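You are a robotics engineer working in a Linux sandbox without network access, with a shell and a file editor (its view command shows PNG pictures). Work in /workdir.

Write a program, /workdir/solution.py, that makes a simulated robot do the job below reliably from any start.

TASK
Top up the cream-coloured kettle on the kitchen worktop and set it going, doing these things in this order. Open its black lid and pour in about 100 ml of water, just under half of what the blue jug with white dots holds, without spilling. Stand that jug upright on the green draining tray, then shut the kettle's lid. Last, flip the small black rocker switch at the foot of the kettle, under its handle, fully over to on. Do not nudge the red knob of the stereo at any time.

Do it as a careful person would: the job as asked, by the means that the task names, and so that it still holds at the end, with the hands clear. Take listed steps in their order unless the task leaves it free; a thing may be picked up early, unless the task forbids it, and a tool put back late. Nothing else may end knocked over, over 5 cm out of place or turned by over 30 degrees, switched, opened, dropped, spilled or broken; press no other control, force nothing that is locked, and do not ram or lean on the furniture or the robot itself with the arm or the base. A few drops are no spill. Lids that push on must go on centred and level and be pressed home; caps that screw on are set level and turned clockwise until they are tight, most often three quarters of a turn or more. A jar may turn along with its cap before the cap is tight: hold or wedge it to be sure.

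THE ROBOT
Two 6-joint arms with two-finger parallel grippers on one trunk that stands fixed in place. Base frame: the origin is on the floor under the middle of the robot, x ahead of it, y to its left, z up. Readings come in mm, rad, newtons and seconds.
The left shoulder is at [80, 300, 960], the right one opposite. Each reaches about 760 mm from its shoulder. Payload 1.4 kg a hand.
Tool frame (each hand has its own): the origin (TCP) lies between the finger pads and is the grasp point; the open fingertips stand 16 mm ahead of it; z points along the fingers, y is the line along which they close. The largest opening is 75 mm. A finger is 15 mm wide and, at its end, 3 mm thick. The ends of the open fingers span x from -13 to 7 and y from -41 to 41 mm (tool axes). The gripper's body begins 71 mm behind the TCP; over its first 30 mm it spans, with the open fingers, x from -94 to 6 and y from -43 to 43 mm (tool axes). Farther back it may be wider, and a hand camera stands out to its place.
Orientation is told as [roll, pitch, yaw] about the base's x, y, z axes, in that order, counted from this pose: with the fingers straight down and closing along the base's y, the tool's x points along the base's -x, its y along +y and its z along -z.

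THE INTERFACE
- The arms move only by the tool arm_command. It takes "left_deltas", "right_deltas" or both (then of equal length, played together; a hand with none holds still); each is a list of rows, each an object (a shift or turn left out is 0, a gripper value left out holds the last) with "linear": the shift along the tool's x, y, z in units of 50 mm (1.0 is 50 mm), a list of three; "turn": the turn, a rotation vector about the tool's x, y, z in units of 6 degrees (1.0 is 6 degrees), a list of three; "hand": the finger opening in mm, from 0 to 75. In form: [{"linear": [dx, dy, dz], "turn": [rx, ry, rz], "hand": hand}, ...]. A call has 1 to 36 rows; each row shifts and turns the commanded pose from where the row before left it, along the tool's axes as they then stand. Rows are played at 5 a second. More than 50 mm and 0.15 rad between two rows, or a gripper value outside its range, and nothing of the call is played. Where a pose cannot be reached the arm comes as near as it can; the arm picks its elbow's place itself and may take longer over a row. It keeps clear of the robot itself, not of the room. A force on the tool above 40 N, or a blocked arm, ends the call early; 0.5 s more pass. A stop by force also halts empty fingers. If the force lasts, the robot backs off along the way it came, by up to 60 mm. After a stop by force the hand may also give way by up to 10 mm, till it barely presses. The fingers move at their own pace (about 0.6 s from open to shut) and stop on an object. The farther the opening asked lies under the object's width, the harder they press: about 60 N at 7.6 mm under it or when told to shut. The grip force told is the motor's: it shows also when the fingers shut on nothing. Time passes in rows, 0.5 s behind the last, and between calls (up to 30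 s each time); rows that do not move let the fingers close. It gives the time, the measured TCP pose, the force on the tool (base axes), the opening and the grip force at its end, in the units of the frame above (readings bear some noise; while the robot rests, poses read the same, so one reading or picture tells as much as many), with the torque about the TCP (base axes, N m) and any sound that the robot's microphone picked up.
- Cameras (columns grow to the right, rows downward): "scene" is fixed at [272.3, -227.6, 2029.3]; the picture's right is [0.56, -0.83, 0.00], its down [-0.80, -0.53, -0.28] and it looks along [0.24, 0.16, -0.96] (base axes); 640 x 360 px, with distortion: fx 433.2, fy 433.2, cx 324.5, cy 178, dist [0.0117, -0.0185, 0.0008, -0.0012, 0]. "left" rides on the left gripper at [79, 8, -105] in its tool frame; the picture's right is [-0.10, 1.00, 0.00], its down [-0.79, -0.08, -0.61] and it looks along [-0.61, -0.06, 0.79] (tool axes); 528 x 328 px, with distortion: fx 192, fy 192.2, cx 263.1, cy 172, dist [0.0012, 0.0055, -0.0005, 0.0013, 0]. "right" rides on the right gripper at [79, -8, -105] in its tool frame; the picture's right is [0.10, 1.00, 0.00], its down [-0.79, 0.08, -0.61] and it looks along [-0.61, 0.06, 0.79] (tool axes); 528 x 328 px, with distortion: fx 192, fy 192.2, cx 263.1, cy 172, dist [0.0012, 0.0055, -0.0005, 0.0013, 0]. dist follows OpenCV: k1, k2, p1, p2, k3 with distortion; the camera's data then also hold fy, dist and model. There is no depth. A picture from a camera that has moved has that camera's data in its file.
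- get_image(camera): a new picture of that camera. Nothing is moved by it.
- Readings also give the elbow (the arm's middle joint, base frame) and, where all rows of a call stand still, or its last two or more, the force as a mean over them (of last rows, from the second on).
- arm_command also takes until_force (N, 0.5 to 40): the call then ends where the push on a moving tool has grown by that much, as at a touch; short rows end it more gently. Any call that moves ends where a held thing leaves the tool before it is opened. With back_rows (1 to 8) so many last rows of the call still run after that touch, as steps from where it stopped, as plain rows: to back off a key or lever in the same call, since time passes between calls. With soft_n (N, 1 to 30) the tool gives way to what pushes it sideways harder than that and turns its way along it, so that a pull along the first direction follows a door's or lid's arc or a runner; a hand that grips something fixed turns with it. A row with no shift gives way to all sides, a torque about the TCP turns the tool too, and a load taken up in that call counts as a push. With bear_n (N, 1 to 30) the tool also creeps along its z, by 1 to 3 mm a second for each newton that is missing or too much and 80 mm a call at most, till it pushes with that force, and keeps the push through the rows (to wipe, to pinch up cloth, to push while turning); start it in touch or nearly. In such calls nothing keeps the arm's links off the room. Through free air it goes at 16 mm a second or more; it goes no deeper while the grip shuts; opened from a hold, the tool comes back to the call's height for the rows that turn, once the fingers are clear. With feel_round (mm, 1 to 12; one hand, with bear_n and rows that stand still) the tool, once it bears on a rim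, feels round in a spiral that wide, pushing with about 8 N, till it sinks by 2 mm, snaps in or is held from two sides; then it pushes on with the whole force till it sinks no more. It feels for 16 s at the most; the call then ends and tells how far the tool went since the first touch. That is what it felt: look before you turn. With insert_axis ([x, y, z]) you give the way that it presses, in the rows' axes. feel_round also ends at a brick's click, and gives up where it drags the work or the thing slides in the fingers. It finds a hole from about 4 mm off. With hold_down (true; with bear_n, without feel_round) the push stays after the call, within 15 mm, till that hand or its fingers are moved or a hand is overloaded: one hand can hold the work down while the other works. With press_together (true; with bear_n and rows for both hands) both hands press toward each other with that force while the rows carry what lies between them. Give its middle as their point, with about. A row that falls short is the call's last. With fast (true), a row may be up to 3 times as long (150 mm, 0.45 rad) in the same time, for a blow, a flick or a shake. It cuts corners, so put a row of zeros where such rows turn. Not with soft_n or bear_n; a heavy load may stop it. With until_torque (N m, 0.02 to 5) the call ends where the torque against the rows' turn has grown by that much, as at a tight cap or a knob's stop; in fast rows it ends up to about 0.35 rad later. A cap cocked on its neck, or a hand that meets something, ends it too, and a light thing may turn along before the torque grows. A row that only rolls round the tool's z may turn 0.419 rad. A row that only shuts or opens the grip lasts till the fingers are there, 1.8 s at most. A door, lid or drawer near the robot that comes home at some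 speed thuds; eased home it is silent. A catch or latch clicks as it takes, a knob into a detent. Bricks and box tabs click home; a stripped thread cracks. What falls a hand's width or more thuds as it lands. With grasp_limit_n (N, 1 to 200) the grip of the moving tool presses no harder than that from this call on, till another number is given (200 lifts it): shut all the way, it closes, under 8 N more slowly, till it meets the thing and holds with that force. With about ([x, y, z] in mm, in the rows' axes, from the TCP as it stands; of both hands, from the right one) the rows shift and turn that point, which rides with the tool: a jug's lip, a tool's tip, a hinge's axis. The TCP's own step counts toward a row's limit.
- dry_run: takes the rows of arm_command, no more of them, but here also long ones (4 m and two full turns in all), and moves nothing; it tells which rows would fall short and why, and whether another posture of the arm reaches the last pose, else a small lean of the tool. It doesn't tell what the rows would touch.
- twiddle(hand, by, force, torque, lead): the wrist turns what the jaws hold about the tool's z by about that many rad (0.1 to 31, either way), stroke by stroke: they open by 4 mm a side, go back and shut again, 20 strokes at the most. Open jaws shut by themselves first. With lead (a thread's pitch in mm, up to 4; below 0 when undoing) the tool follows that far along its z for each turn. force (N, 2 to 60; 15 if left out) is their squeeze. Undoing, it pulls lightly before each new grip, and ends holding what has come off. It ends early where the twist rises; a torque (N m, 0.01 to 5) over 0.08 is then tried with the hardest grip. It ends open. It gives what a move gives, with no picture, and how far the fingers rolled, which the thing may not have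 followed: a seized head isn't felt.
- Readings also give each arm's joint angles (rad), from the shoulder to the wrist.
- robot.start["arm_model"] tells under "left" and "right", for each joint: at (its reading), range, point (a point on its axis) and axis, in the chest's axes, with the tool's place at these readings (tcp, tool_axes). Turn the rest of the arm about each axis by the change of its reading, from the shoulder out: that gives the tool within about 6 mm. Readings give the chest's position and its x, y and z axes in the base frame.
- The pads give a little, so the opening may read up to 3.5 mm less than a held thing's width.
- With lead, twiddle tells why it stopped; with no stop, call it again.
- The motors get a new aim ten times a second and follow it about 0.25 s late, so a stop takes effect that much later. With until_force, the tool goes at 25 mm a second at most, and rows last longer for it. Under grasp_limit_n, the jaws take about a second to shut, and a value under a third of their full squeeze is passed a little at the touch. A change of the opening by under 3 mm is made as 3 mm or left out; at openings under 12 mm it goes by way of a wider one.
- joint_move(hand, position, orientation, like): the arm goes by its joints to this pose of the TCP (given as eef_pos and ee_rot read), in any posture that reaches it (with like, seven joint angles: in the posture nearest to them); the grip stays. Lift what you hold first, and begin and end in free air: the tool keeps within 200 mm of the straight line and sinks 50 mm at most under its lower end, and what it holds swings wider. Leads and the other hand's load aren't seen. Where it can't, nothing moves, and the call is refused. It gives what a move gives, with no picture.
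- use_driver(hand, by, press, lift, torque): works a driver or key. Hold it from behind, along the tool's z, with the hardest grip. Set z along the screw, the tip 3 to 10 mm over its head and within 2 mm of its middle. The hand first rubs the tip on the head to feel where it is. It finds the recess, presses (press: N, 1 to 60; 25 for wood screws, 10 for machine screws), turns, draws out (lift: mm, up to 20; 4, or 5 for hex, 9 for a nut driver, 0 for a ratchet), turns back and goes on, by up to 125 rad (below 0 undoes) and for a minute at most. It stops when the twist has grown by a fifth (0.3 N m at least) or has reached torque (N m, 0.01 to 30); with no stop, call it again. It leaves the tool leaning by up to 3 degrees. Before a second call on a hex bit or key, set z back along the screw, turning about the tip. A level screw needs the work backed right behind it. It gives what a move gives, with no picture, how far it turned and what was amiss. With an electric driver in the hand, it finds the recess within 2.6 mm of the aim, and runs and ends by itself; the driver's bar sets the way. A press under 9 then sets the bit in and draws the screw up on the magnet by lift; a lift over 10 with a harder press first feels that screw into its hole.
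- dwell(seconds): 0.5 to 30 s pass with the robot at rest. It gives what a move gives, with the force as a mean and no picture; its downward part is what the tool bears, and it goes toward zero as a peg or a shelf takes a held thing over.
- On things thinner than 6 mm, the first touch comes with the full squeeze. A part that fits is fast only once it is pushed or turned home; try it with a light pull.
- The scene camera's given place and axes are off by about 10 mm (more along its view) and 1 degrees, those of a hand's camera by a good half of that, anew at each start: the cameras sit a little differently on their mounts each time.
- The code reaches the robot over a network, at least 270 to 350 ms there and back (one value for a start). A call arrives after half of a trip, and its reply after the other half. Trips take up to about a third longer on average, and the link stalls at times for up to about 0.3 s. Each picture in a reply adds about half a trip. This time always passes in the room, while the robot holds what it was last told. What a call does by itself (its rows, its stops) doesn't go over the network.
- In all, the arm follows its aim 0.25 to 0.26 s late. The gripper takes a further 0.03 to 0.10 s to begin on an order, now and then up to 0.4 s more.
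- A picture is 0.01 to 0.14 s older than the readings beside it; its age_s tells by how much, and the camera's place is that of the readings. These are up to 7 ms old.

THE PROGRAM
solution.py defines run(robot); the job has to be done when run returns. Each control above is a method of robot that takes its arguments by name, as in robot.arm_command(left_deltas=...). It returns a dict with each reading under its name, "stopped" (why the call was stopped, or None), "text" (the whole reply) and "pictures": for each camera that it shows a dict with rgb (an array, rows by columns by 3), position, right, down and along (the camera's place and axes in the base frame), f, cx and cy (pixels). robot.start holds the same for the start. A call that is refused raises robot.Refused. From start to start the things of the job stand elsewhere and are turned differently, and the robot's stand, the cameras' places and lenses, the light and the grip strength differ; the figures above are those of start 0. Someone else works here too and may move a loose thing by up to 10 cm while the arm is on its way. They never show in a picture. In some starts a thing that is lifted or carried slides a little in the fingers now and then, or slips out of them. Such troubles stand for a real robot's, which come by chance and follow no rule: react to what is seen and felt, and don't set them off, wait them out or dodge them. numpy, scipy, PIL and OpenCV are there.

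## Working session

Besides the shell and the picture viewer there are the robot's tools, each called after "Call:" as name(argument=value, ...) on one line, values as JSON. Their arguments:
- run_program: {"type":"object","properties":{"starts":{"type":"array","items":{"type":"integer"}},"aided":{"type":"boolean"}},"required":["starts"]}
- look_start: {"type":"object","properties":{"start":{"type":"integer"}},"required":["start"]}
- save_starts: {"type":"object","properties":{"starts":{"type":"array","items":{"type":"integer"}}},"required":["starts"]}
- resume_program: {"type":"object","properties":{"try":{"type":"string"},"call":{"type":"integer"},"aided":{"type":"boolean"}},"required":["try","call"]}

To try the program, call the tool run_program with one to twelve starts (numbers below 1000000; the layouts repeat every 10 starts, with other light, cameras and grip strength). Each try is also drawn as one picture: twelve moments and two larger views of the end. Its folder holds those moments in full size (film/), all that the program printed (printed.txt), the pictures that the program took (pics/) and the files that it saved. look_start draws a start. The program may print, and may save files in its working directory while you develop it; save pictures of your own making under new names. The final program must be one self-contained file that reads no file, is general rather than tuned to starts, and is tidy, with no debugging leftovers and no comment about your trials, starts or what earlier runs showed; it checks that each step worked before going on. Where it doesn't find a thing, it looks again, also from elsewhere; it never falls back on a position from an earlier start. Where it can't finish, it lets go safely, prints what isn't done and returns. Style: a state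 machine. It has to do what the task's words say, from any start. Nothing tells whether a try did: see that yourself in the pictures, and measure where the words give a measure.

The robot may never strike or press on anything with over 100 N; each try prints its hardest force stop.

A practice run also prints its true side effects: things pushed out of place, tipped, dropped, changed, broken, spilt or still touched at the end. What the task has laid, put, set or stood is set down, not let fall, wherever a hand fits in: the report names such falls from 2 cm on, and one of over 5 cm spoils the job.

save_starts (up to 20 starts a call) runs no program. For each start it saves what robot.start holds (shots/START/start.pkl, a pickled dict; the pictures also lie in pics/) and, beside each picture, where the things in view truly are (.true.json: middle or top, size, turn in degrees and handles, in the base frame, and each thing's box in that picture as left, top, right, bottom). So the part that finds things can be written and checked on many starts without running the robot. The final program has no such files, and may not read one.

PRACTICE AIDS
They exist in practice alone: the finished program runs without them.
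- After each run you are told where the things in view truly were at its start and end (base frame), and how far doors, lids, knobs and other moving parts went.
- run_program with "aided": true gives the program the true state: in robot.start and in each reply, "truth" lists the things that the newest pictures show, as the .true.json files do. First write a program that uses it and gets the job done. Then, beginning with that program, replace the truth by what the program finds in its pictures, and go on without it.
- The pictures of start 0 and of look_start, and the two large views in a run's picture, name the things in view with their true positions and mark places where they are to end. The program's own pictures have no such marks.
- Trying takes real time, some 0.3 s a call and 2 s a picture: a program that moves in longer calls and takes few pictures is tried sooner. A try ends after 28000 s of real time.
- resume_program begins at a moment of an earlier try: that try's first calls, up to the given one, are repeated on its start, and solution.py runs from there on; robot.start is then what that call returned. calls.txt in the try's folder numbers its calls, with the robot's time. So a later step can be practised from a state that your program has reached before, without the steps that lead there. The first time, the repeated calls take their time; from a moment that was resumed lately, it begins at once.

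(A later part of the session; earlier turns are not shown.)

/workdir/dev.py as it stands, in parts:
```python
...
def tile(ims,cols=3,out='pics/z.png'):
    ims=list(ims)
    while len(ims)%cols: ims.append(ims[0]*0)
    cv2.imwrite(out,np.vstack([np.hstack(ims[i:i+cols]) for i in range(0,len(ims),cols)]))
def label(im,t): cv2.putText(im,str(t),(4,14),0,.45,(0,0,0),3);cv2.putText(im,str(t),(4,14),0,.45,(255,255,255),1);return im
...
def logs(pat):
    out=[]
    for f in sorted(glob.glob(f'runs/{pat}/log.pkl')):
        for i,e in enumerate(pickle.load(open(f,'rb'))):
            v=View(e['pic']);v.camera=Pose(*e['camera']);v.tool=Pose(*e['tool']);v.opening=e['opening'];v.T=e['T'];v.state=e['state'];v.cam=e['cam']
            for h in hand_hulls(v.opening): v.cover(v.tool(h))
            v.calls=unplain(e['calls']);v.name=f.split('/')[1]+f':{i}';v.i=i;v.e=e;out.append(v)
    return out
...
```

```bash
cd /workdir && cat src/b_view.py src/c_hand.py
```

```text
# ------------------------------------------------------------------ pictures

class View:
    """One picture, with the camera's pose and the pixels that the own hand leaves free."""

    def __init__(self, picture):
        self.rgb = picture["rgb"]
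        self.height, self.width = self.rgb.shape[:2]
        u, _, v = np.linalg.svd(np.stack([picture[k] for k in ("right", "down", "along")], 1))
        self.camera = Pose(picture["position"], u @ v)
        self.K = np.array([[picture["f"], 0, picture["cx"]],
                           [0, picture.get("fy", picture["f"]), picture["cy"]], [0, 0, 1.0]])
        self.dist = np.array(picture.get("dist", np.zeros(5)), float)
        self.free = np.ones((self.height, self.width), np.uint8)
        smooth = cv2.GaussianBlur(self.rgb.astype(np.float32), (0, 0), 0.7)
        colour = smooth / smooth.mean()
        self.light = np.sqrt(colour.mean(2))
        cast = np.median(((colour + 0.02) / (colour.mean(2, keepdims=True) + 0.02))[::4, ::4], axis=(0, 1))
        red, green, blue = np.moveaxis(colour / cast, 2, 0)
        self.blue = blue - red
        self.green = (2 * green - blue - red) / (2 * green + blue + red + 0.3)

    def project(self, points):
        c = (np.asarray(points, float) - self.camera.p) @ self.camera.R
        x, y = np.moveaxis(c[..., :2] / np.maximum(c[..., 2:], 1.0), -1, 0)
        k1, k2, p1, p2, k3 = self.dist
        r = np.minimum(x * x + y * y, 4.0)
        gain = 1 + r * (k1 + r * (k2 + r * k3))
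        x, y = (x * gain + 2 * p1 * x * y + p2 * (r + 2 * x * x),
                y * gain + 2 * p2 * x * y + p1 * (r + 2 * y * y))
        return np.stack([self.K[0, 0] * x + self.K[0, 2], self.K[1, 1] * y + self.K[1, 2]], -1)

    def rays(self, pixels):
        flat = cv2.undistortPoints(np.asarray(pixels, float).reshape(-1, 1, 2), self.K, self.dist)[:, 0]
        return unit(np.c_[flat, np.ones(len(flat))] @ self.camera.R.T)

    def sample(self, image, pixels, nearest=False):
        uv = np.clip(pixels, -99, 9999).astype(np.float32).reshape(len(pixels), -1, 2)
        out = cv2.remap(image, uv, None, cv2.INTER_NEAREST if nearest else cv2.INTER_LINEAR,
                        borderMode=cv2.BORDER_CONSTANT if nearest else cv2.BORDER_REPLICATE)
        return out.reshape(pixels.shape[:-1] + image.shape[2:])

    def shows(self, pixels):
        return self.sample(self.free, pixels, nearest=True) > 0

    def cover(self, points, margin=3):
        """Mark the convex hull of some points in space as hidden."""
        hull = cv2.convexHull(np.clip(self.project(points), -9999, 9999).round().astype(np.int32))
        cv2.fillConvexPoly(self.free, hull, 0)
        cv2.polylines(self.free, [hull], True, 0, 2 * margin + 1)


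def room_tilt(view, tool_axes, spread):
    """The rotation that sets a camera square with the room's straight edges, and its doubt in degrees.

    spread tells how far, in degrees about each tool axis, the camera may be off.
    """
    grey = np.clip(255 * view.light / np.percentile(view.light, 99), 0, 255).astype(np.uint8)
    found = cv2.createLineSegmentDetector().detect(grey)[0]
    ends = np.zeros((0, 2, 2)) if found is None else found.reshape(-1, 2, 2).astype(float)
    length = np.linalg.norm(ends[:, 0] - ends[:, 1], axis=1)
    ends, length = ends[length > 14], length[length > 14]
    if len(ends) < 10:
        return np.eye(3), 90.0
    on_tray = view.sample(cv2.dilate(view.green, np.ones((5, 5))), ends.mean(1)) > 0.12
    length = length * view.shows(ends.mean(1)) * ~on_tray + 1e-3
    a, b = view.rays(ends[:, 0]), view.rays(ends[:, 1])
    normal, middle = unit(np.cross(a, b)), unit(a + b)
    sigma = np.hypot(0.005, 0.35 / length)

    def misfit(axes):
        lever = np.sqrt(np.maximum(1 - (middle @ axes) ** 2, 0.02))
        return normal @ axes / lever, lever

    errors = grid(*(np.arange(-np.ceil(2.5 * s), 2.5 * s + 1) for s in spread))
    tries = Rotation.from_rotvec(np.radians(errors) @ tool_axes.T).as_matrix()
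    least = np.abs(misfit(tries)[0]).min(2)
    support = (length * np.exp(-0.5 * (least / np.hypot(sigma, 0.012)) ** 2)).sum(1)
    axes = tries[np.argmax(np.log(support + 1) - 0.04 * ((errors / spread) ** 2).sum(1))]
    rows = np.arange(len(ends))
    for _ in range(15):
        error, lever = misfit(axes)
        which = np.abs(error).argmin(1)
        error = error[rows, which]
        jacobian = np.cross(axes.T[which], normal) / lever[rows, which, None]
        weight = 1 / sigma ** 2 / (1 + (error / sigma / 1.5) ** 2) ** 2
        hessian = jacobian.T @ (jacobian * weight[:, None]) + 100 * np.eye(3)
        axes = turn(-np.linalg.solve(hessian, jacobian.T @ (weight * error))) @ axes
    return axes.T, np.degrees(np.sqrt(np.trace(np.linalg.inv(hessian))))


# ------------------------------------------------------------------ outlines and their fit

DARK, ANY, BRIGHT = 1, 0, -1    # how the inner side of an edge compares with the outer


def edge(points, inner, kind, seen=True):
    """Rows of an outline: point, next point along, a point on the inner side, kind, visible."""
    points = np.asarray(points, float)
    rows = np.empty((len(points), 11))
    rows[:, 0:3], rows[:, 3:6] = points, points + unit(np.gradient(points, axis=0))
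    rows[:, 6:9], rows[:, 9], rows[:, 10] = inner, kind, seen
    return rows


def placed(pose, rows):
    return np.c_[pose(rows[:, :9].reshape(-1, 3)).reshape(-1, 9), rows[:, 9:]]


def polyline(corners, count):
    corners = np.asarray(corners, float)
    at = np.linspace(0, len(corners) - 1, 2 * count + 1)[1::2]
    return np.stack([np.interp(at, np.arange(len(corners)), c) for c in corners.T], 1)


def ring(radius, z, degrees):
    a = np.radians(degrees)
    return np.stack(np.broadcast_arrays(radius * np.cos(a), radius * np.sin(a), z), -1)


def flanks(profile, count, eye, kind):
    """Both silhouettes of a turned shape with the given (radius, height) profile."""
    radius, z = polyline(profile, count).T
    cosine = (radius - np.gradient(radius, z) * (z - eye[2])) / max(np.hypot(eye[0], eye[1]), 1.0)
    half = np.degrees(np.arccos(np.clip(cosine, -0.99, 0.99)))
    return np.vstack([edge(ring(radius, z, bearing(eye) + side * half), ring(0, z, 0), kind, np.abs(cosine) < 0.9)
                      for side in (-1, 1)])


def tube(corners, radius, count, eye, kind):
    """Both silhouettes of a round bar."""
    middle = polyline(corners, count)
    across = np.cross(unit(np.gradient(middle, axis=0)), unit(middle - eye))
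    return np.vstack([edge(middle + side * radius * unit(across), middle, kind,
                           np.linalg.norm(across, axis=1) > 0.4) for side in (-1, 1)])


def silhouette(points, count, eye, kind):
    """The outline of a convex piece, given by points on it."""
    middle = points.mean(0)
    ahead = unit(middle - eye)
    side = unit(np.cross(ahead, [0.1, 0.2, 1]))
    flat = (points - eye) @ np.c_[side, np.cross(ahead, side)] / ((points - eye) @ ahead)[:, None]
    order = cv2.convexHull(flat.astype(np.float32), returnPoints=False)[:, 0]
    order = np.r_[order, order[0]]
    length = np.r_[0, np.cumsum(np.linalg.norm(np.diff(flat[order], axis=0), axis=1))]
    at = np.linspace(0, length[-1], count, endpoint=False)
    return edge(np.stack([np.interp(at, length, c) for c in points[order].T], 1), middle, kind)


def overlaps(rows, eye, profile, way):
    """Which rows lie behind (way 1) or in front of (way -1) a turned shape."""
    radius, z = np.array(profile, float).T
    ray = rows[:, None, :3] + way * unit(eye - rows[:, :3])[:, None] * np.arange(4, 200, 6.0)[:, None]
    return (np.hypot(ray[..., 0], ray[..., 1]) < np.interp(ray[..., 2], z, radius, 0, 0) - way).any(1)


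def in_picture(view, rows):
    """Pixels and outward normals of an outline."""
    pixel = view.project(rows[:, 0:3])
    normal = unit(view.project(rows[:, 3:6]) - pixel)[:, ::-1] * [1, -1]
    outward = np.sum(normal * (pixel - view.project(rows[:, 6:9])), 1)
    return pixel, normal * np.where(outward < 0, -1, 1)[:, None]


def find_edges(view, image, pixel, normal, kind, reach):
    """Offset and height of the best step in the image along each normal."""
    along = np.arange(-reach - 1, reach + 1.1, 0.5)
    line = pixel[:, None] + normal[:, None] * along[:, None]
    side = (normal[:, ::-1] * [1, -1])[:, None]
    profile = sum(view.sample(image, line + k * side) for k in (-1, 0, 1)) / 3
    step = profile[:, 4:] - profile[:, :-4]
    step = np.where(kind[:, None] == ANY, np.abs(step), kind[:, None] * step)
    along = along[2:-2]
    peak = (step[:, 1:-1] >= step[:, :-2]) & (step[:, 1:-1] >= step[:, 2:])
    merit = peak * np.sqrt(np.maximum(step[:, 1:-1], 0)) * np.exp(-0.7 * (along[1:-1] / reach) ** 2)
    i, best = np.arange(len(pixel)), merit.argmax(1) + 1
    before, top, after = step[i, best - 1], step[i, best], step[i, best + 1]
    offset = along[best] + 0.25 * np.clip((after - before) / np.maximum(2 * top - before - after, 1e-6), -1, 1)
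    return offset, top * (merit.max(1) > 0)


def search_outline(view, image, rows, shifts, contrast, blur):
    """The score of an outline under each of many shifts in space."""
    rows = rows[rows[:, 10] > 0]
    if not len(rows):
        return np.zeros(len(shifts))
    smooth = cv2.GaussianBlur(image, (0, 0), blur)
    normal = in_picture(view, rows)[1] * blur * 1.3
    pixel = view.project(rows[:, :3] + shifts[:, None])
    step = view.sample(smooth, pixel + normal) - view.sample(smooth, pixel - normal)
    step = np.where(rows[:, 9] == ANY, 0.5 * np.abs(step), rows[:, 9] * step)
    return (np.tanh(step / contrast) * view.shows(pixel)).sum(1)


def fit_outline(view, image, outline, start, sigma, contrast, reaches=(7, 5, 4, 3, 2, 2)):
    """Fit the numbers behind outline(numbers) to the image's edges.

    Returns the numbers, the share of the visible outline that lies on an edge, and their doubt.
    """
    start, sigma = np.array(start, float), np.array(sigma, float)
    move = np.zeros(len(start))
    for reach in reaches:
        numbers = start + sigma * move
        rows = outline(numbers)
        pixel, normal = in_picture(view, rows)
        visible = (rows[:, 10] > 0) & view.shows(pixel)
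        offset, height = find_edges(view, image, pixel, normal, rows[:, 9], reach)
        trust = visible * np.clip(height / contrast - 0.3, 0, 1)
        jacobian = np.stack([np.sum((view.project(outline(numbers + 0.01 * d)[:, :3]) - pixel) * normal, 1) / 0.01
                             for d in np.diag(sigma)], 1)
        change = np.zeros(len(start))
        for _ in range(6):
            error = offset - jacobian @ change
            weight = 2 * trust / (1 + (error / (0.35 * reach + 0.2)) ** 2) ** 2
            hessian = jacobian.T @ (jacobian * weight[:, None]) + np.eye(len(start))
            change = np.linalg.solve(hessian, jacobian.T @ (weight * offset) - move)
        move += change
    share = np.sum(trust * (np.abs(error) < 1.2)) / max(visible.sum(), 12)
    return start + sigma * move, share, sigma * np.sqrt(np.diag(np.linalg.inv(hessian)))


# ------------------------------------------------------------------ the hand's own shape and its camera

ROLL_AXIS = vec(-44, 0, 0)      # a point on the last joint's axis, in tool axes


def finger_outline(opening):
    """What a hand's camera sees of its finger ends, in tool axes."""
    half, rows = opening / 2, []
    for side in (-1, 1):
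        flip = vec(1, side, 1)
        for corners, count, inward in (
                ([(5.3, 2.5, 11.8), (5.3, 4, 2.8), (5.3, 5.5, -5.2), (5.3, 6.8, -12.2), (5.3, 13.2, -27.2),
                  (5.3, 20.4, -44.2)], 20, (0, -3, 0)),
                ([(-8.4, 0, 13.8), (-15.2, 0, 5.8), (-21.5, 0, -2.2), (-26.5, 0, -10.2), (-31.6, 0, -18.2)],
                 16, (3, 3, 0)),
                ([(4.3, -0.9, 13.8), (-8.4, 0, 13.8)], 5, (0, 3, 0)),
                ([(5.3, 0.3, 13.8), (5.3, 2.2, 13.8)], 4, (0, 0, -3))):
            points = (polyline(corners, count) + [0, half, 0]) * flip
            rows.append(edge(points, points + flip * inward, DARK))
    return np.vstack(rows)


def hand_hulls(opening):
    """The fingers and their rail as convex pieces, in tool axes."""
    finger = [(6, 0, 15), (-9, 0, 15), (6, 3, 15), (-9, 3, 15), (6, 0, -65), (-80, 0, -65), (-80, 0, -52),
              (6, 27, -65), (6, 25, -50), (-80, 27, -55)]
    return [grid((-94, 7), (-45, 45), (-60, -72))] + [
        (np.array(finger) + [0, opening / 2, 0]) * [1, side, 1] for side in (-1, 1)]


def calibrate_mount(view, opening):
    """Where a hand's camera really sits, from its picture of the fingers; the view is in tool axes."""
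    rows, steps = finger_outline(opening), np.arange(-18, 18.1, 2)
    shifts = grid(steps, steps, steps)
    score = search_outline(view, view.light, rows, shifts, 0.15, 1.5) - 0.005 * (shifts ** 2).sum(1)

    def error(n):
        return Pose(n[:3]) @ Pose().turned(turn(np.radians(n[3:])), view.camera.p)

    numbers, share, _ = fit_outline(view, view.light, lambda n: placed(error(n), rows),
                                    np.r_[shifts[score.argmax()], 0, 0, 0], [5, 5, 5, 0.3, 0.3, 0.3], 0.08,
                                    (4, 3, 2, 2))
    return error(numbers).inv() @ view.camera, share


def flex_pose(rotvec):
    """The true tool in the read tool's axes: mostly an error of the last joint."""
    rolled = Pose().turned(turn([0, 0, rotvec[2]]), ROLL_AXIS)
    return Pose(rolled.p, turn(rotvec))
```

```bash
cd /workdir && cat src/e_things.py src/f_room.py
```

```text
# ------------------------------------------------------------------ the things and how they look

WORKTOP = 830.0

# The kettle's frame: origin on the worktop under its axis, x toward its handle.
KETTLE_BODY = [(79.6, 31.3), (70.7, 121), (59.8, 211)]
KETTLE_HANDLE = np.array([(76, 0, 193), (105.5, 0, 194), (121.5, 0, 176), (127, 0, 80), (114, 0, 62), (86, 0, 52.6)])
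KETTLE_RIM = 212.0
HINGE, KNOB, LID_OPEN = vec(62, 0, 214), vec(-12.4, 0, 234.5), 82.0
SWITCH, SWITCH_PIVOT, SWITCH_ON = standing(0, 0, 0, -60), vec(72.5, 0, 38), 14.0

# The jug's frame: origin in the middle of its foot, x toward its handle.
JUG_BODY = [(29.5, 0), (34.5, 10), (35, 25), (35, 45), (33.8, 65), (30.8, 90)]
JUG_HANDLE = np.array([(35.5, 0, 78), (49, 0, 77.5), (62.3, 0, 75.8), (72, 0, 68), (75, 0, 57), (75, 0, 45),
                       (71, 0, 35), (61, 0, 28.6), (49, 0, 26), (37, 0, 24)])
JUG_BAR, JUG_LIP, JUG_HEIGHT, JUG_WALL, JUG_FLOOR = 75.0, 30.8, 90.0, 3.0, 4.0


def lid_pose(angle):
    return Pose().turned(about([0, 1, 0], angle), HINGE)


def switch_pose(angle):
    return SWITCH @ Pose().turned(about([0, 1, 0], angle), SWITCH_PIVOT)


def seen_from(view, pose, outline, *details):
    """A thing's outline in the room, as the view's camera sees it."""
    return placed(pose, outline(pose.inv()(view.camera.p), *details))


def kettle_outline(eye, round_parts_only=False):
    def wall(z):
        return np.interp(z, *np.array(KETTLE_BODY).T[::-1])

    near = bearing(eye) + np.linspace(-65, 65, 22)
    foot, top, base = ring(*KETTLE_BODY[0], near), ring(*KETTLE_BODY[-1], near), ring(89.6, 0, near)
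    rows = [flanks([(wall(z), z) for z in (34, 120, 170)], 14, eye, ANY), edge(foot, foot + 5 * UP, BRIGHT),
            edge(top, top - 5 * UP, BRIGHT, np.abs(wrap(near)) < 135), edge(base, base + 5 * UP, DARK)[::2],
            flanks([(89.6, 2), (89, 20)], 3, eye, DARK)]
    if not round_parts_only:
        handle = tube(KETTLE_HANDLE, 10.5, 20, eye, DARK)
        handle[:, 10] *= ~overlaps(handle, eye, KETTLE_BODY, 1)
        gauge = standing(0, 0, 0, -102)([(wall(z) - 0.7, y, z) for y, z in
                                         ((-12, 49), (-12, 159), (12, 159), (12, 49), (-12, 49))])
        rows += [handle] + [edge(polyline(gauge[i:i + 2], count), gauge[:4].mean(0), DARK,
                                 abs(wrap(bearing(eye) + 102)) < 55) for i, count in enumerate((10, 4, 10, 4))]
    return np.vstack(rows)


def lid_outline(eye):
    around = np.arange(0, 360, 15)
    dome = np.vstack([ring(r, z, around) for r, z in ((54, 212), (54, 215), (46, 217.5), (27, 220))]) + [7, 0, 0]
    head = np.vstack([ring(r, z, around) for r, z in ((8, -4.7), (11, -1.4), (11, 1.4), (8, 4.7))]) + KNOB
    rows = np.vstack([silhouette(dome, 40, eye, DARK), silhouette(head, 20, eye, DARK)])
    rows[:, 10] = rows[:, 2] > 214
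    return rows


def switch_outline(eye):
    rows = silhouette(grid((93, 126), (-8.7, 8.7), (36, 40.6)), 36, eye, DARK)
    rows[:, 10] = rows[:, 0] > 97
    return rows


def jug_outline(eye, round_parts_only=False):
    near = bearing(eye) + np.linspace(-68, 68, 12)
    above, steep = eye[2] > JUG_HEIGHT, eye[2] - JUG_HEIGHT > 0.8 * np.hypot(eye[0], eye[1])
    rows = [flanks(JUG_BODY, 15, eye, BRIGHT), edge(ring(*JUG_BODY[0], near), (0, 0, 45), BRIGHT),
            edge(ring(*JUG_BODY[0], near + 180), (0, 0, 45), BRIGHT, eye[2] < -12)[::2],
            edge(ring(*JUG_BODY[-1], near + 180 * above), (0, 0, JUG_HEIGHT if steep else 45), BRIGHT),
            edge(ring(JUG_LIP - JUG_WALL, JUG_HEIGHT, near), (0, 0, JUG_HEIGHT), DARK, steep)]
    if not round_parts_only:
        handle = tube(JUG_HANDLE, 6, 27, eye, BRIGHT)
        handle[:, 10] *= ~(overlaps(handle, eye, JUG_BODY, 1) | overlaps(handle, eye, JUG_BODY, -1))
        rows.append(handle)
    return np.vstack(rows)


def locate(view, image, contrast, outline, around, span, yaw_span):
    """Find an upright thing within span mm and yaw_span degrees of a pose; gives its pose and the fit's share."""
    step = max(2.5, np.linalg.norm(around.p - view.camera.p) / 70)
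    tiles = np.ceil(span / 50)
    steps = np.arange(-span / tiles, span / tiles + step, step)
    centres = (2 * np.arange(tiles) + 1 - tiles) * span / tiles
    shifts = grid(steps, steps, np.arange(-1, 1.01, step / 14) * (18 if span > 40 else 12))
    best = (-np.inf, around)
    for centre in grid(centres, centres, [0]):
        pose = around.shifted(centre)
        score = search_outline(view, image, seen_from(view, pose, outline, span > 40), shifts, 2 * contrast, 2.0)
        score -= 4 * ((shifts + centre) ** 2).sum(1) / span ** 2 * (span <= 40)
        if score.max() > best[0]:
            best = (score.max(), pose.shifted(shifts[score.argmax()]))

    def pose_of(n):
        return Pose().turned(turn(np.radians(n[4:])), view.camera.p) @ standing(*n[:4])

    def fit(numbers, yaw_sigma, round_parts_only):
        return fit_outline(view, image, lambda n: seen_from(view, pose_of(n), outline, round_parts_only),
                           numbers, [8, 8, 8, yaw_sigma, 0.3, 0.3, 0.3], contrast, (6, 4, 3, 2, 2))

    numbers = np.r_[best[1].p, around.yaw, 0, 0, 0]
    if yaw_span > 8:
        numbers = fit(numbers, 0.1, True)[0]
        yaws = np.arange(-yaw_span, yaw_span + 1, 3.0)
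        scores = [search_outline(view, image, seen_from(view, pose_of(numbers) @ standing(0, 0, 0, yaw), outline),
                                 np.zeros((1, 3)), 2 * contrast, 1.5)[0] for yaw in yaws]
        numbers[3] += yaws[np.argmax(scores - 2 * (yaws / yaw_span) ** 2)]
    numbers, share, _ = fit(numbers, 3, False)
    return standing(*pose_of(numbers).p, numbers[3]), share


def find_kettle(view, around, span, yaw_span):
    return locate(view, view.light, 0.08, kettle_outline, around, span, yaw_span)


def find_jug(view, around, span, yaw_span):
    return locate(view, view.blue, 0.12, jug_outline, around, span, yaw_span)


def find_held_jug(view, expected):
    """The pose of the jug in the fingers, where it may have slid or tipped, and the fit's share."""
    def pose_of(n):
        return expected @ Pose(n[:3]) @ Pose().turned(turn(np.radians(n[3:])), vec(JUG_BAR, 0, 58))

    steps = np.arange(-12, 12.1, 2)
    shifts = grid(steps, (-4, -2, 0, 2, 4), steps)
    best = (-np.inf, None)
    for pitch in range(-24, 25, 4):
        rows = seen_from(view, pose_of(vec(0, 0, 0, 0, pitch, 0)), jug_outline)
        score = search_outline(view, view.blue, rows, shifts @ expected.R.T, 0.24, 2.0)
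        score -= 0.02 * (shifts ** 2).sum(1) + 0.3 * abs(pitch)
        if score.max() > best[0]:
            best = (score.max(), np.r_[shifts[score.argmax()], 0, pitch, 0])
    numbers, share, _ = fit_outline(view, view.blue, lambda n: seen_from(view, pose_of(n), jug_outline), best[1],
                                    [3, 1.5, 3, 1, 1.5, 2], 0.12, (4, 3, 2, 2))
    return pose_of(numbers), share


def jug_from_above(view, jug):
    """The jug's pose fitted anew with the camera's lean left free, for measuring inside it."""
    def pose_of(n):
        return Pose().turned(turn(np.radians(n[4:])), view.camera.p) @ standing(*n[:4])

    numbers, share, _ = fit_outline(view, view.blue, lambda n: seen_from(view, pose_of(n), jug_outline),
                                    np.r_[jug.p, jug.yaw, 0, 0, 0], [5, 5, 5, 6, 2, 2, 2], 0.12, (6, 4, 3, 2, 2))
    return pose_of(numbers), share


def find_angle(view, kettle, pose_at, outline, angles):
    """The angle at which a hinged part of the kettle is seen, and the share of its outline that bears it out."""
    scores = []
    for angle in angles:
        rows = seen_from(view, kettle @ pose_at(angle), outline)
        score = search_outline(view, view.light, rows, grid((-1, 0, 1), (-1, 0, 1), [0]), 0.1, 1.0)
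        scores.append(score.max() / max(rows[:, 10].sum(), 1))
    return angles[np.argmax(scores)], max(scores)


def inner_radius(z):
    return np.interp(z, *np.array(JUG_BODY).T[::-1]) - JUG_WALL


def volume_under(point, up):
    """The ml that the jug holds under a level through a point; both in the jug's frame."""
    z = np.arange(JUG_FLOOR + 0.25, JUG_HEIGHT, 0.5)
    radius = inner_radius(z)
    edge_at = np.clip((point @ up - z * up[2]) / max(np.hypot(up[0], up[1]), 1e-6) / radius, -1, 1)
    return np.sum(radius ** 2 * (np.arccos(-edge_at) + edge_at * np.sqrt(1 - edge_at ** 2))) * 0.5 / 1000


def volume_kept(tilt):
    """The ml that stay in the jug at a tilt in degrees."""
    return volume_under(vec(JUG_LIP - JUG_WALL, 0, JUG_HEIGHT), about([0, 1, 0], -tilt) @ UP)


def tilt_keeping(volume):
    tilts = np.arange(90.0, -1, -1)
    return np.interp(volume, [volume_kept(tilt) for tilt in tilts], tilts)


def water_level(view, jug):
    """The height of the waterline on the jug's far wall, where blue turns to grey, and the size of that step."""
    eye = jug.inv()(view.camera.p)
    z = np.arange(10, JUG_HEIGHT - 8, 0.5)
    wall = ring(inner_radius(z)[:, None], z[:, None], bearing(eye) + 180 + np.arange(-60, 61, 4))
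    at_mouth = wall + (eye - wall) * (JUG_HEIGHT - wall[..., 2:]) / (eye[2] - wall[..., 2:])
    pixels = view.project(jug(wall))
    seen = (np.linalg.norm(at_mouth[..., :2], axis=-1) < JUG_LIP - JUG_WALL - 1.5) & view.shows(pixels)
    blueness = view.sample(view.blue / (view.light ** 2 + 0.05), pixels)
    both = seen[8:] & seen[:-8]
    step = ((blueness[8:] - blueness[:-8]) * both).sum(1) / np.maximum(both.sum(1), 10)
    peak = step.argmax()
    weight = np.maximum(step - 0.6 * step[peak], 0) * (np.abs(np.arange(len(step)) - peak) <= 6)
    return np.sum(weight * z[4:-4]) / max(weight.sum(), 1e-9), step[peak]


class TrayMap:
    """Where the green tray lies, as cells of the worktop."""

    CELL = 5.0
    XS, YS = np.arange(350, 950, CELL), np.arange(-750, 450, CELL)

    def __init__(self, view):
        cells = grid(self.XS, self.YS, [WORKTOP + 15]).reshape(len(self.XS), len(self.YS), 3)
        pixels = view.project(cells)
        green = (view.sample(view.green, pixels) > 0.12) & view.shows(pixels)
        green = cv2.morphologyEx(green.astype(np.uint8), cv2.MORPH_OPEN, np.ones((5, 5)))
        count, labels, stats, _ = cv2.connectedComponentsWithStats(green)
        self.mask = np.zeros_like(green)
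        if count > 1:
            patch = np.argwhere(labels == 1 + stats[1:, cv2.CC_STAT_AREA].argmax())
            cv2.fillConvexPoly(self.mask, cv2.convexHull(patch[:, ::-1].astype(np.int32)), 1)
        self.area = self.mask.sum() * self.CELL ** 2
        self.distances = self.CELL * (cv2.distanceTransform(1 - self.mask, cv2.DIST_L2, 5)
                                      - cv2.distanceTransform(self.mask, cv2.DIST_L2, 5))

    def distance(self, points):
        """How far points lie outside the tray's edge, seen from above; below zero inside."""
        i, j = (np.clip(np.round((points[..., k] - axis[0]) / self.CELL).astype(int), 0, len(axis) - 1)
                for k, axis in enumerate((self.XS, self.YS)))
        return self.distances[i, j]
# ------------------------------------------------------------------ keeping clear

def hand_points(opening):
    """Points on the outside of a hand and its camera, in tool axes."""
    half = opening / 2
    lines = [((6, half + 3, 15), (6, half + 27, -65)), ((-8, half + 3, 15), (-94, half + 27, -55)),
             ((-8, half, 15), (-94, half, -55)), ((-94, 43, -60), (-94, 43, -101)), ((-94, 0, -65), (-94, 43, -65)),
             ((-94, 43, -71), (6, 43, -71)), ((-94, 43, -101), (6, 43, -101))]
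    return np.vstack([np.linspace(*line, 6) * [1, side, 1] for line in lines for side in (-1, 1)]
                     + [ring(34, z, np.arange(0, 360, 45)) + ROLL_AXIS for z in range(-130, -251, -30)]
                     + [grid((70, 96), (-22, 22), (-125, -98)), np.linspace((0, 0, -125), (83, 0, -125), 5)])


JUG_POINTS = np.vstack([ring(r, z, np.arange(0, 360, 30)) for r, z in JUG_BODY])


def off_box(points, low, high):
    beyond = np.maximum(low - points, points - high)
    return np.linalg.norm(np.maximum(beyond, 0), axis=-1) + np.minimum(beyond.max(-1), 0)


def off_drum(points, radius, bottom, top):
    flat = np.c_[np.hypot(points[:, 0], points[:, 1]) - radius, points[:, 2]]
    return off_box(flat, vec(-999, bottom), vec(0, top))


def off_line(points, a, b):
    along = np.clip((points - a) @ (b - a) / np.sum((b - a) ** 2), 0, 1)
    return np.linalg.norm(points - a - along[:, None] * (b - a), axis=1)


def clearance(points, kettle, tray=None):
    """The least gap between points and the kettle with its lid open, the stereo behind it, and the tray."""
    own = kettle.inv()(points)
    lid = lid_pose(LID_OPEN).inv()(own)
    gaps = [off_drum(own, np.interp(own[:, 2], (31, 211), (80, 61)), 0, KETTLE_RIM), off_drum(own, 90, 0, 24),
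            off_line(own, vec(-50, 0, 200), vec(-75, 0, 208)) - 10,
            off_box(SWITCH.inv()(own), vec(70, -9, 33), vec(127, 9, 43)),
            off_drum(lid - [7, 0, 0], 55, 204, 221), off_drum(lid - KNOB, 12, -20, 6),
            off_box(points - kettle.p, vec(108, -80, 0), vec(400, 160, 210)),
            off_box(points - kettle.p, vec(128, -95, 0), vec(400, 165, 400))]
    gaps += [off_line(own, a, b) - 10.5 for a, b in zip(KETTLE_HANDLE, KETTLE_HANDLE[1:])]
    if tray is not None:
        gaps.append(off_box(np.c_[tray.distance(points), own[:, 2]], vec(-999, -99), vec(0, 25)))
    return min(gap.min() for gap in gaps)
```

```bash
cd /workdir && ls runs runs/019*/ && cat runs/019*/log.txt | cut -c1-230 | sed -n '1,400p' | awk '/== gauge/{c++} c>=1' | head -120
```

```text
runs:
002_start1
003_start0
004_start0
005_start0
006_start0
007_start5
008_start3
008_start9
009_start0
010_start0
011_start0
012_start0
013_start0
014_start0
015_start0
016_start0
017_start0
018_start0
019_start0

runs/019_start0/:
calls.txt
film
film.png
log.pkl
log.txt
pics
printed.txt
solution.py
== gauge #56 t=109.2
    move r #57 [ 408.4  -84.7 1020.2] err [ 0.2 -1.3 -6.4] [-0.3  0.2 -0.5] trim [0. 0. 0.] lag 6 F [0.9, -1.1, -2.4]
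    move r #59 [592.4 -98.7 994.2] err [-2.4  0.7  1.8] [ 0.   0.1 -0.2] trim [0. 0. 0.] lag 3 F [-6.2, -1.5, -0.8]
  look10 right #60 t=116.8 at [588.3 -99.1 996.3] flex [ 2.3 -1.6 -3.3] open 19.9
   find_jug (P([536.3 -77.7 842.9] yaw -174.9 tilt 0.0), 0.83)  TRUE [539.4 -76. ] z 830.0 yaw -175.0 tilt 0
   jug_from_above (P([536.4 -77.7 843. ] yaw -174.9 tilt 0.2), 0.83) 
   water_level (56.81, 0.27) 
    move r #61 [ 538.8  -98.7 1039.2] err [ 4.3  0.2 -2.7] [-0.2  0.1 -0.2] trim [0. 0. 0.] lag 5 F [6.4, 2.6, 1.6]
    move r #62 [ 563.4 -116.7  995.2] err [-2.9  0.3 -0.9] [-0.4  0.3  0.2] trim [0. 0. 0.] lag 3 F [-8.7, -2.3, -1.9]
  look11 right #63 t=122.0 at [ 559.3 -117.5  994.6] flex [ 3.  -1.3 -2.3] open 19.9
   find_jug (P([534.5 -79.3 844.6] yaw -173.9 tilt 0.0), 0.68)  TRUE [539.4 -76. ] z 830.0 yaw -175.0 tilt 0
   jug_from_above (P([534.2 -79.2 844.6] yaw -173.8 tilt 0.3), 0.69) 
   water_level (56.85, 0.30) 
    move r #64 [ 511.6 -130.6 1040.2] err [ 1.9  1.3 -2. ] [ 0.3  0.3 -0.1] trim [0. 0. 0.] lag 3 F [7.1, 1.6, 2.8]
    move r #65 [ 408.4  -84.7 1020.2] err [ 2.7  1.  -0.5] [0.6 0.1 0.1] trim [0. 0. 0.] lag 3 F [3.4, 1.6, 0.3]
    move r #66 [ 330. -370. 1050.] err [-0.8  0.7 -0.4] [ 0.   0.1 -0.2] trim [0. 0. 0.] lag 1 F [-1.6, 2.4, -2.4]
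   ML (166.57, 166.57)
== pour #66 t=131.8
    move l #67 [ 397.7  -84.5 1025.2] err [-2.1  3.5  0.9] [ 0.   0.4 -0.3] trim [ 0.  0. -0.] lag 4 F [-1.6, 7.5, -2.3]
  look12 left #68 t=136.0 at [ 396.4  -80.3 1025.8] flex [ 0.6  1.1 -5.5] open 49.7
   find_jug (P([537.7 -81.5 839.7] yaw -176.0 tilt 0.0), 0.85)  TRUE [539.4 -76. ] z 830.0 yaw -175.0 tilt 0
    move l #70 [424.  -89.4 899.4] err [ 2.1 -0.1  8.2] [-0.9 -0.1 -0.3] trim [ 0.  0. -0.] lag 8 F [0.6, 0.6, 2.5]
    move l #71 [424.  -89.4 899.4] err [ 0.   1.  -1.4] [-0.2 -0.   0.1] trim [-1.7  0.1 -6.5] lag 5 F [-0.3, 1.9, 1.6]
  look13 left #72 t=141.7 at [425.5 -88.3 897.9] flex [ 1.  -0.  -5.4] open 39.9
   find_kettle (P([608.1 116.  837.1] yaw -89.9 tilt 0.0), 0.75)  TRUE [610.  119.3] z 846.0 yaw -90.0 tilt 0
   find_jug (P([533.5 -80.6 833.8] yaw -175.4 tilt 0.0), 0.48)  TRUE [539.4 -76. ] z 830.0 yaw -175.0 tilt 0
    move l #73 [443.9 -87.8 892.2] err [-2.8  1.2 -0.9] [0.2 0.  0.2] trim [-1.6  0.1 -6.2] lag 6 F [-1.9, 3.8, 1.8]
    move l #74 [443.9 -87.8 892.2] err [-0.9 -0.  -0.9] [0.2 0.  0.2] trim [ 0.7 -0.8 -5.6] lag 5 F [-3.1, 3.2, 1.0]
    move l #75 [471.7 -85.6 890.8] err [-1.2  0.7  1.3] [-0.6 -0.3  0.2] trim [ 0.6 -0.8 -5.1] lag 7 F [-0.7, 0.3, 1.0]
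   shut 10.8 60.4
    move l #77 [471.7 -85.6 920.8] err [ 0.1 -0.4  1.6] [-0.  -0.2 -0.1] trim [ 0.6 -0.7 -4.7] lag 19 F [-0.9, -1.9, -1.5]
  look14 left #78 t=152.7 at [473.  -86.  922.3] flex [ 1.6  0.3 -5.3] open 10.8
   find_held_jug (P([534.5 -80.5 863.8] yaw -176.7 tilt 2.3), 0.59)  TRUE [539.4 -78.4] z 855.0 yaw -176.0 tilt 3
    move l #79 [ 531.5  140.  1140.1] err [-2.2  3.1  3.6] [-0.3 -0.1 -0.2] trim [ 0. -0. -0.] lag 22 F [-2.5, 0.9, -2.9]
  look15 left #80 t=160.3 at [ 530.8  143.3 1143.7] flex [ 1.2  0.2 -5.7] open 10.8
   find_held_jug (P([ 589.1  168.5 1086.5] yaw -157.7 tilt 1.5), 0.58)  TRUE [591.7 169.8] z 1082.0 yaw -157.0 tilt 1
    move l #81 [ 530.6  139.6 1139.7] err [-0.9  0.5  4.1] [-0.1 -1.4 -0.1] trim [-0.1 -2.9 -3.2] lag 18 F [0.0, 1.4, 0.9]
    move l #82 [ 525.1  153.3 1137.7] err [-0.7  0.9  4.6] [-0.5 -1.7 -0.1] trim [-0.1 -2.9 -3.2] lag 14 F [-0.2, 1.1, -1.3]
  look16 left #83 t=167.2 at [ 525.8  155.3 1142.1] flex [ 0.6 -0.6 -5.8] open 10.8
   find_held_jug (P([ 577.6  213.8 1098.8] yaw -161.2 tilt 36.7), 0.53)  TRUE [585.7 191.8] z 1073.0 yaw -157.0 tilt 35
    move l #84 [ 528.8  149.8 1144.2] err [ 1.2 -4.6  1.7] [-1.3  3.6  1.9] trim [ 2.2 -7.2 -1.5] lag 17 F [-6.5, 6.5, -7.3]
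    move l #85 [ 528.8  149.8 1144.2] err [ 3.6 -4.  -6. ] [0.3 1.7 0.9] trim [ 1.3 -3.5 -2.8] lag 24 F [3.8, -3.6, -1.3]
    move l #86 [ 528.8  149.8 1144.2] err [ 0.6 -0.5 -0.6] [-0.   0.1  0.3] trim [-1.6 -0.3  2. ] lag 23 F [4.3, -4.7, -0.5]
    move l #88 [ 530.   146.8 1124.8] err [-1.3  3.1  6.8] [-0.7 -0.8 -0. ] trim [-1.5 -0.3  1.9] lag 9 F [-2.1, 1.5, -1.1]
  look17 left #89 t=183.3 at [ 529.8  150.5 1131.1] flex [ 0.1 -1.  -5.8] open 10.8
   find_held_jug (P([ 564.1  228.7 1104.4] yaw -158.3 tilt 64.9), 0.56)  TRUE [586.  194.2] z 1072.0 yaw -153.0 tilt 64
    move l #90 [ 532.7  145.8 1126. ] err [ 0.4 -0.4 -1.6] [0.4 0.2 0.3] trim [ 0.9 -4.  -2.1] lag 13 F [-7.2, 6.8, -4.1]
    move l #91 [ 533.3  144.2 1126.5] err [0.6 0.1 1.8] [ 0.2 -0.   0.2] trim [ 0.9 -4.  -2.1] lag 9 F [-1.4, 2.0, 0.1]
  look18 left #93 t=193.3 at [ 534.8  145.1 1128.3] flex [-0.1 -0.6 -5.8] open 10.8
   find_held_jug (P([ 566.7  224.4 1109.1] yaw -155.3 tilt 71.4), 0.63)  TRUE [590.9 190.6] z 1074.0 yaw -152.0 tilt 71
    move l #94 [ 532.8  141.1 1145.6] err [ 3.1 -4.  -4.7] [1.  0.3 0.2] trim [ 0.8 -3.9 -2. ] lag 21 F [3.0, -2.8, -0.5]
    move l #95 [471.5 -86.6 925.3] err [-1.8  2.3  5.5] [-0.4  0.1  0.1] trim [ 0. -0. -0.] lag 13 F [-2.4, 4.5, 0.3]
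    move l #96 [471.5 -86.6 923.3] err [-1.5  1.   6.3] [-0.6 -0.1  0. ] trim [ 0. -0. -0.] lag 12 F [-1.9, 2.1, 0.8]
  look19 left #97 t=207.4 at [471.6 -84.7 929.4] flex [ 1.3  0.1 -5.2] open 10.8
   find_held_jug (P([531.2 -80.9 869.9] yaw -176.5 tilt 2.5), 0.57)  TRUE [537.4 -77.4] z 859.0 yaw -176.0 tilt 4
    move l #98 [471.7 -86.6 904.7] err [-0.1  0.1  7.2] [-1.  -0.4 -0.4] trim [ 0. -0. -0.] lag 10 F [-2.6, 3.7, -0.9]
    move l #99 [471.7 -86.6 904.7] err [0.7 1.1 0.5] [-0.4  0.   0.1] trim [ 0.1 -0.  -5.7] lag 11 F [-3.1, 4.6, 0.3]
    move l #100 [471.7 -86.6 890.7] err [0.9 1.1 4. ] [-0.6 -0.1  0.2] trim [ 0.1 -0.  -5.6] lag 8 F [-3.1, 3.0, 0.7]
    move l #101 [471.7 -86.6 888.7] err [0.9 1.  5.6] [-0.7 -0.2  0.1] trim [0. 0. 0.] lag 6 F [0.2, -0.4, 2.1]
    move l #103 [418.2 -91.7 894.6] err [ 1.5  1.4 -7.5] [ 0.3  0.3 -0.6] trim [0. 0. 0.] lag 8 F [0.8, -1.5, -2.1]
    move l #104 [ 320.  340. 1050.] err [ 3.6  1.7 -3. ] [-0.3 -0.3 -0. ] trim [0. 0. 0.] lag 5 F [-2.4, -2.6, -3.1]
== gauge #104 t=224.9
    move r #105 [ 408.4  -84.7 1020.2] err [-2.4 -2.8 -1.9] [-0.4  0.5  0.1] trim [0. 0. 0.] lag 4 F [-3.2, -4.8, -2.3]
    move r #107 [592.4 -98.7 994.2] err [-3.3 -0.1  1.1] [ 0.1  0.3 -0. ] trim [0. 0. 0.] lag 3 F [-5.7, -2.2, -0.6]
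  look20 right #108 t=233.4 at [ 586.4 -100.1  994.6] flex [ 2.6 -1.1 -3.3] open 19.9
   find_jug (P([537.5 -77.4 843. ] yaw -174.2 tilt 0.0), 0.73)  TRUE [541.4 -74.6] z 830.0 yaw -174.0 tilt 0
   jug_from_above (P([537.6 -77.4 843. ] yaw -174.2 tilt 0.1), 0.73) 
   water_level (30.24, 0.54) 
    move r #109 [ 538.8  -98.7 1039.2] err [ 3.2  0.2 -1.8] [ 0.1 -0.   0.3] trim [0. 0. 0.] lag 4 F [7.2, 2.6, 1.3]
    move r #110 [ 563.4 -116.7  995.2] err [-2.9 -0.2  0.4] [-0.2  0.3  0.2] trim [0. 0. 0.] lag 3 F [-7.2, -2.2, -1.9]
  look21 right #111 t=238.3 at [ 559.1 -117.6  995.9] flex [ 3.  -1.3 -2.3] open 19.9
   find_jug (P([536.  -78.1 844.4] yaw -173.6 tilt 0.0), 0.68)  TRUE [541.4 -74.6] z 830.0 yaw -174.0 tilt 0
   jug_from_above (P([535.7 -78.1 844.4] yaw -173.5 tilt 0.4), 0.68) 
   water_level (30.99, 0.56) 
    move r #112 [ 511.6 -130.6 1040.2] err [ 3.3  1.  -0.7] [ 0.2  0.1 -0. ] trim [0. 0. 0.] lag 4 F [1.4, 1.8, 2.9]
    move r #113 [ 408.4  -84.7 1020.2] err [ 2.4  1.1 -1.3] [0.6 0.3 0. ] trim [0. 0. 0.] lag 3 F [2.0, 0.9, -0.7]
   ML (166.57, 82.18)
== stand_jug #113 t=244.8
    move r #115 [434.6 -82.  932.8] err [-0.4  1.6  5.9] [ 0.4 -0.3  0.8] trim [0. 0. 0.] lag 6 F [2.8, 1.0, 2.2]
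    move r #116 [434.6 -82.  932.8] err [-0.5  0.  -1.1] [ 0.   0.2 -0.2] trim [ 0.3 -1.3 -4.7] lag 4 F [-0.8, -0.4, 1.5]
  look22 right #117 t=249.7 at [433.4 -82.9 932.8] flex [ 2.8  1.5 -3.6] open 39.9
   find_kettle (P([609.1 123.2 842.6] yaw -90.4 tilt 0.0), 0.84)  TRUE [610.  119.3] z 846.0 yaw -90.0 tilt 0
   find_jug (P([536.  -71.  842.8] yaw -176.0 tilt 0.0), 0.71)  TRUE [541.4 -74.6] z 830.0 yaw -174.0 tilt 0
    move r #118 [451.5 -76.9 916.3] err [-1.2  0.7 -1.3] [ 0.1  0.5 -0.2] trim [ 0.3 -1.2 -4.4] lag 4 F [-2.3, -1.3, 1.2]
    move r #119 [474.1 -75.3 899.8] err [-4.6 -2.5 -3.7] [-0.   0.8 -0.8] trim [ 0.3 -1.1 -4.1] lag 5 F [-3.9, -1.6, -0.3]
    move r #120 [474.1 -75.3 899.8] err [ 0.7 -0.4 -0.4] [-0.1  0.1 -0.3] trim [ 4.   0.9 -1.2] lag 4 F [-4.0, -1.6, 1.3]
   shut 10.8 60.3
    move r #122 [474.1 -75.3 951.8] err [5.6 3.6 6.2] [ 0.6 -1.   0.3] trim [ 3.1  0.7 -0.9] lag 16 F [1.8, 1.2, 0.4]
  look23 right #123 t=261.3 at [478.8 -71.8 959.3] flex [ 2.6  1.6 -3.7] open 10.8
   find_held_jug (P([540.6 -67.8 900.6] yaw -176.0 tilt 0.3), 0.94)  TRUE [545.4 -70.4] z 886.0 yaw -176.0 tilt 1
    move r #124 [ 608.3 -299.7  953.7] err [1.2 1.8 8.9] [ 0.4 -1.5  0.2] trim [ 0.  0. -0.] lag 20 F [-9.5, 0.9, -3.4]
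    move r #125 [ 608.3 -299.7  936.7] err [ 2.7  2.2 12.8] [ 0.3 -1.3  0.2] trim [ 0.  0. -0.] lag 16 F [-4.6, 0.4, -0.8]
  look24 right #126 t=268.7 at [ 610.2 -296.5  950.8] flex [ 1.6  3.  -1.9] open 10.8
   find_held_jug (P([ 670.9 -294.8  891.2] yaw -179.7 tilt 2.0), 0.97)  TRUE [ 674.5 -292. ] z 875.0 yaw 180.0 tilt 2
    move r #127 [ 608.  -299.7  922.1] err [ 4.1  1.5 13.5] [ 0.4 -1.6 -0.1] trim [ 0.  0. -0.] lag 15 F [0.2, 1.0, 0.4]
    move r #128 [ 608.  -299.7  922.1] err [ 0.8 -0.3  3.4] [ 0.2 -0.6  0.2] trim [ -3.2  -1.2 -10.6] lag 15 F [-0.2, 0.3, 1.8]
    move r #129 [ 608.  -299.7  908.1] err [-0.  -0.3  3.1] [ 0.2 -0.6  0.3] trim [ -3.1  -1.1 -10.2] lag 16 F [1.0, 0.3, -0.4]
    move r #130 [ 608.  -299.7  906.1] err [-2.2  0.3 -0.5] [0.1 0.4 0.1] trim [0. 0. 0.] lag 2 F [-1.1, -0.2, 0.8]
    move r #132 [ 560.6 -300.9  936.8] err [ 2.6  0.8 -2.1] [-0.1 -0.2 -0.2] trim [0. 0. 0.] lag 3 F [4.6, 0.8, -0.8]
    move r #133 [ 513.7 -301.2  968.6] err [ 3.3  1.6 -0.2] [ 0.  -0.1  0. ] trim [0. 0. 0.] lag 4 F [7.0, -0.4, -0.2]
  look25 right #134 t=283.3 at [ 515.7 -299.4  969.5] flex [ 2.3  3.2 -1.1] open 39.5
   find_jug (P([ 666.4 -302.   847.9] yaw -180.0 tilt 0.0), 0.92)  TRUE [ 671.5 -296. ] z 834.0 yaw 180.0 tilt 0
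    move r #135 [ 330. -370. 1050.] err [ 0.4  0.4 -3.6] [0.3 0.6 0. ] trim [0. 0. 0.] lag 4 F [1.0, 1.0, -2.5]
== shut_lid #135 t=286.8
    move l #136 [ 423.1  146.  1062.1] err [-1.   3.6 -1. ] [-0.2  0.4 -0.5] trim [0. 0. 0.] lag 4 F [-3.1, 2.0, -2.3]
  look26 left #137 t=289.7 at [ 422.6  148.6 1060.6] flex [ 0.8  1.1 -6.8] open 39.5
   find_kettle (P([613.9 115.2 832.8] yaw -89.7 tilt 0.0), 0.93)  TRUE [610.  119.3] z 846.0 yaw -90.0 tilt 0
    move l #139 [ 551.5   23.  1136.9] err [-3.1  3.5  4.2] [-0.3 -0.1 -0.3] trim [0. 0. 0.] lag 6 F [-6.2, 5.8, -2.4]
    move l #140 [ 551.5   23.  1136.9] err [ 0.2 -0.5  1.4] [-0.4 -0.2 -0.3] trim [ 2.5 -2.8 -3.4] lag 6 F [-0.8, 1.7, 0.1]
  look27 left #141 t=297.4 at [ 552.7   23.4 1139.2] flex [-0.1 -0.8 -5.8] open 54.6
   find_kettle (P([610.2 116.3 837.2] yaw -89.9 tilt 0.0), 0.88)  TRUE [610.  119.3] z 846.0 yaw -90.0 tilt 0
    move l #142 [ 580.2   34.3 1134.2] err [ 0.2 -0.2  1.6] [-0.2 -0.7  0. ] trim [ 2.3 -2.6 -3.1] lag 6 F [-6.5, 6.0, -3.5]
    move l #143 [ 608.3   42.8 1128. ] err [-0.5 -1.3  3. ] [-0.5 -0.9 -0. ] trim [ 2.1 -2.3 -2.8] lag 6 F [-10.8, 9.7, -4.2]
    move l #144 [ 608.3   42.8 1128. ] err [ 0.3 -1.   1. ] [-0.2  0.  -0.3] trim [ 2.5 -1.3 -5.2] lag 7 F [-0.5, -0.3, 0.9]
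   shut 22.8 21.0
   TEXT 146 ['heard: click']
    move l #146 [ 608.1  129.  1071.9] err [ 4.7 -0.8 -0.8] [ 0.9 -0.5 -0.4] trim [ 0.9 -0.5 -1.8] lag 4 F [8.7, -3.1, 3.4]
    move l #148 [ 542.6  140.9 1093.4] err [ 5.2  0.7 -2.8] [ 0.  -0.2 -0.6] trim [ 0.5 -0.3 -1. ] lag 5 F [4.0, -1.0, 1.0]
  look28 left #149 t=315.9 at [ 548.7  141.4 1090.1] flex [ 0.9  1.  -6.5] open 49.7
   find_angle (-2.00, 0.36)  TRUE -0.0
```

```bash
cd /workdir && cat runs/019*/printed.txt; cat runs/019*/calls.txt | sed -n 76,98p | cut -c1-200; ls runs/019*/film runs/019*/pics | head -60; cat > t20.py <<'E'
from dev import *
V=logs('019*')
ims=[]
for i in (16,17,18):
    v=V[i]
    im=cv2.resize((255*(v.rgb[...,::-1]/255.)**.75).astype(np.uint8),None,fx=2,fy=2,interpolation=cv2.INTER_CUBIC)
    ims.append(label(im,i))
    print(v.T.keys())
    print({k:v.T['coffee bean jug'][k] for k in v.T['coffee bean jug']})
    print(v.T['kettle'])
tile(ims[1:],1)
E
python3 t20.py
```

```text
76 149.2 s arm_command
77 152.7 s arm_command
78 153.0 s get_image
79 160.3 s arm_command
80 160.7 s get_image
81 162.7 s arm_command
82 167.2 s arm_command
83 167.5 s get_image
84 170.3 s arm_command
85 172.0 s arm_command
86 173.5 s arm_command
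87 181.5 s arm_command
88 183.3 s arm_command
89 183.7 s get_image
90 185.4 s arm_command
91 188.5 s arm_command
92 193.3 s dwell
93 193.7 s get_image
94 199.1 s arm_command
95 206.0 s arm_command
96 207.4 s arm_command
97 207.8 s get_image
98 210.1 s arm_command
runs/019_start0/film:
00_0s.png
01_17s.png
02_46s.png
03_62s.png
04_85s.png
05_107s.png
06_136s.png
07_161s.png
08_206s.png
09_245s.png
10_307s.png
11_357s.png

runs/019_start0/pics:
000_left.json
000_left.png
000_right.json
000_right.png
000_scene.json
000_scene.png
005_left.json
005_left.png
008_left.json
008_left.png
013_left.json
013_left.png
028_left.json
028_left.png
032_right.json
032_right.png
036_right.json
036_right.png
048_right.json
048_right.png
052_right.json
052_right.png
061_right.json
061_right.png
065_right.json
065_right.png
078_right.json
078_right.png
082_right.json
082_right.png
089_left.json
089_left.png
093_left.json
093_left.png
101_left.json
101_left.png
103_left.json
103_left.png
107_left.json
107_left.png
115_left.json
115_left.png
120_left.json
120_left.png
125_left.json
dict_keys(['kettle lid', 'coffee bean jug', 'kettle', 'draining tray', 'kettle switch', 'stereo power knob', 'honey jar lid', 'honey jar', 'far kitchen drawer', 'low crate', 'cream tub cap', 'cream tub', 'kettle base', 'stereo volume knob', 'near cassette flap', 'stereo tuning knob', 'far cassette flap', 'middle kitchen drawer', 'glue bottle', 'stereo'])
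{'name': 'coffee bean jug', 'centre': [565.0, 183.0, 1133.0], 'size': [120.0, 68.0, 90.0], 'yaw': -157.0, 'tilt': 35, 'foot_top_z': [1073.0, 1192.0], 'handles': [[519.0, 158.0, 1137.0]]}
{'name': 'kettle', 'centre': [610.0, 88.0, 944.0], 'size': [219.0, 156.0, 196.0], 'yaw': -90.0, 'tilt': 0, 'foot_top_z': [846.0, 1042.0], 'handles': [[611.0, -5.0, 959.0]]}
dict_keys(['kettle lid', 'coffee bean jug', 'kettle', 'draining tray', 'kettle switch', 'stereo power knob', 'honey jar lid', 'honey jar', 'far kitchen drawer', 'low crate', 'cream tub cap', 'cream tub', 'kettle base', 'stereo volume knob', 'near cassette flap', 'stereo tuning knob', 'far cassette flap', 'middle kitchen drawer', 'glue bottle', 'stereo'])
{'name': 'coffee bean jug', 'centre': [566.0, 184.0, 1123.0], 'size': [120.0, 68.0, 90.0], 'yaw': -153.0, 'tilt': 64, 'foot_top_z': [1072.0, 1175.0], 'handles': [[523.0, 153.0, 1128.0]]}
{'name': 'kettle', 'centre': [610.0, 88.0, 944.0], 'size': [219.0, 156.0, 196.0], 'yaw': -90.0, 'tilt': 0, 'foot_top_z': [846.0, 1042.0], 'handles': [[611.0, -5.0, 959.0]]}
dict_keys(['kettle lid', 'coffee bean jug', 'kettle', 'draining tray', 'kettle switch', 'stereo power knob', 'honey jar lid', 'honey jar', 'far kitchen drawer', 'low crate', 'cream tub cap', 'cream tub', 'kettle base', 'stereo volume knob', 'near cassette flap', 'stereo tuning knob', 'far cassette flap', 'middle kitchen drawer', 'glue bottle', 'stereo'])
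{'name': 'coffee bean jug', 'centre': [571.0, 180.0, 1122.0], 'size': [120.0, 68.0, 90.0], 'yaw': -152.0, 'tilt': 71, 'foot_top_z': [1074.0, 1170.0], 'handles': [[529.0, 148.0, 1125.0]]}
{'name': 'kettle', 'centre': [610.0, 88.0, 944.0], 'size': [219.0, 156.0, 196.0], 'yaw': -90.0, 'tilt': 0, 'foot_top_z': [846.0, 1042.0], 'handles': [[611.0, -5.0, 959.0]]}
```

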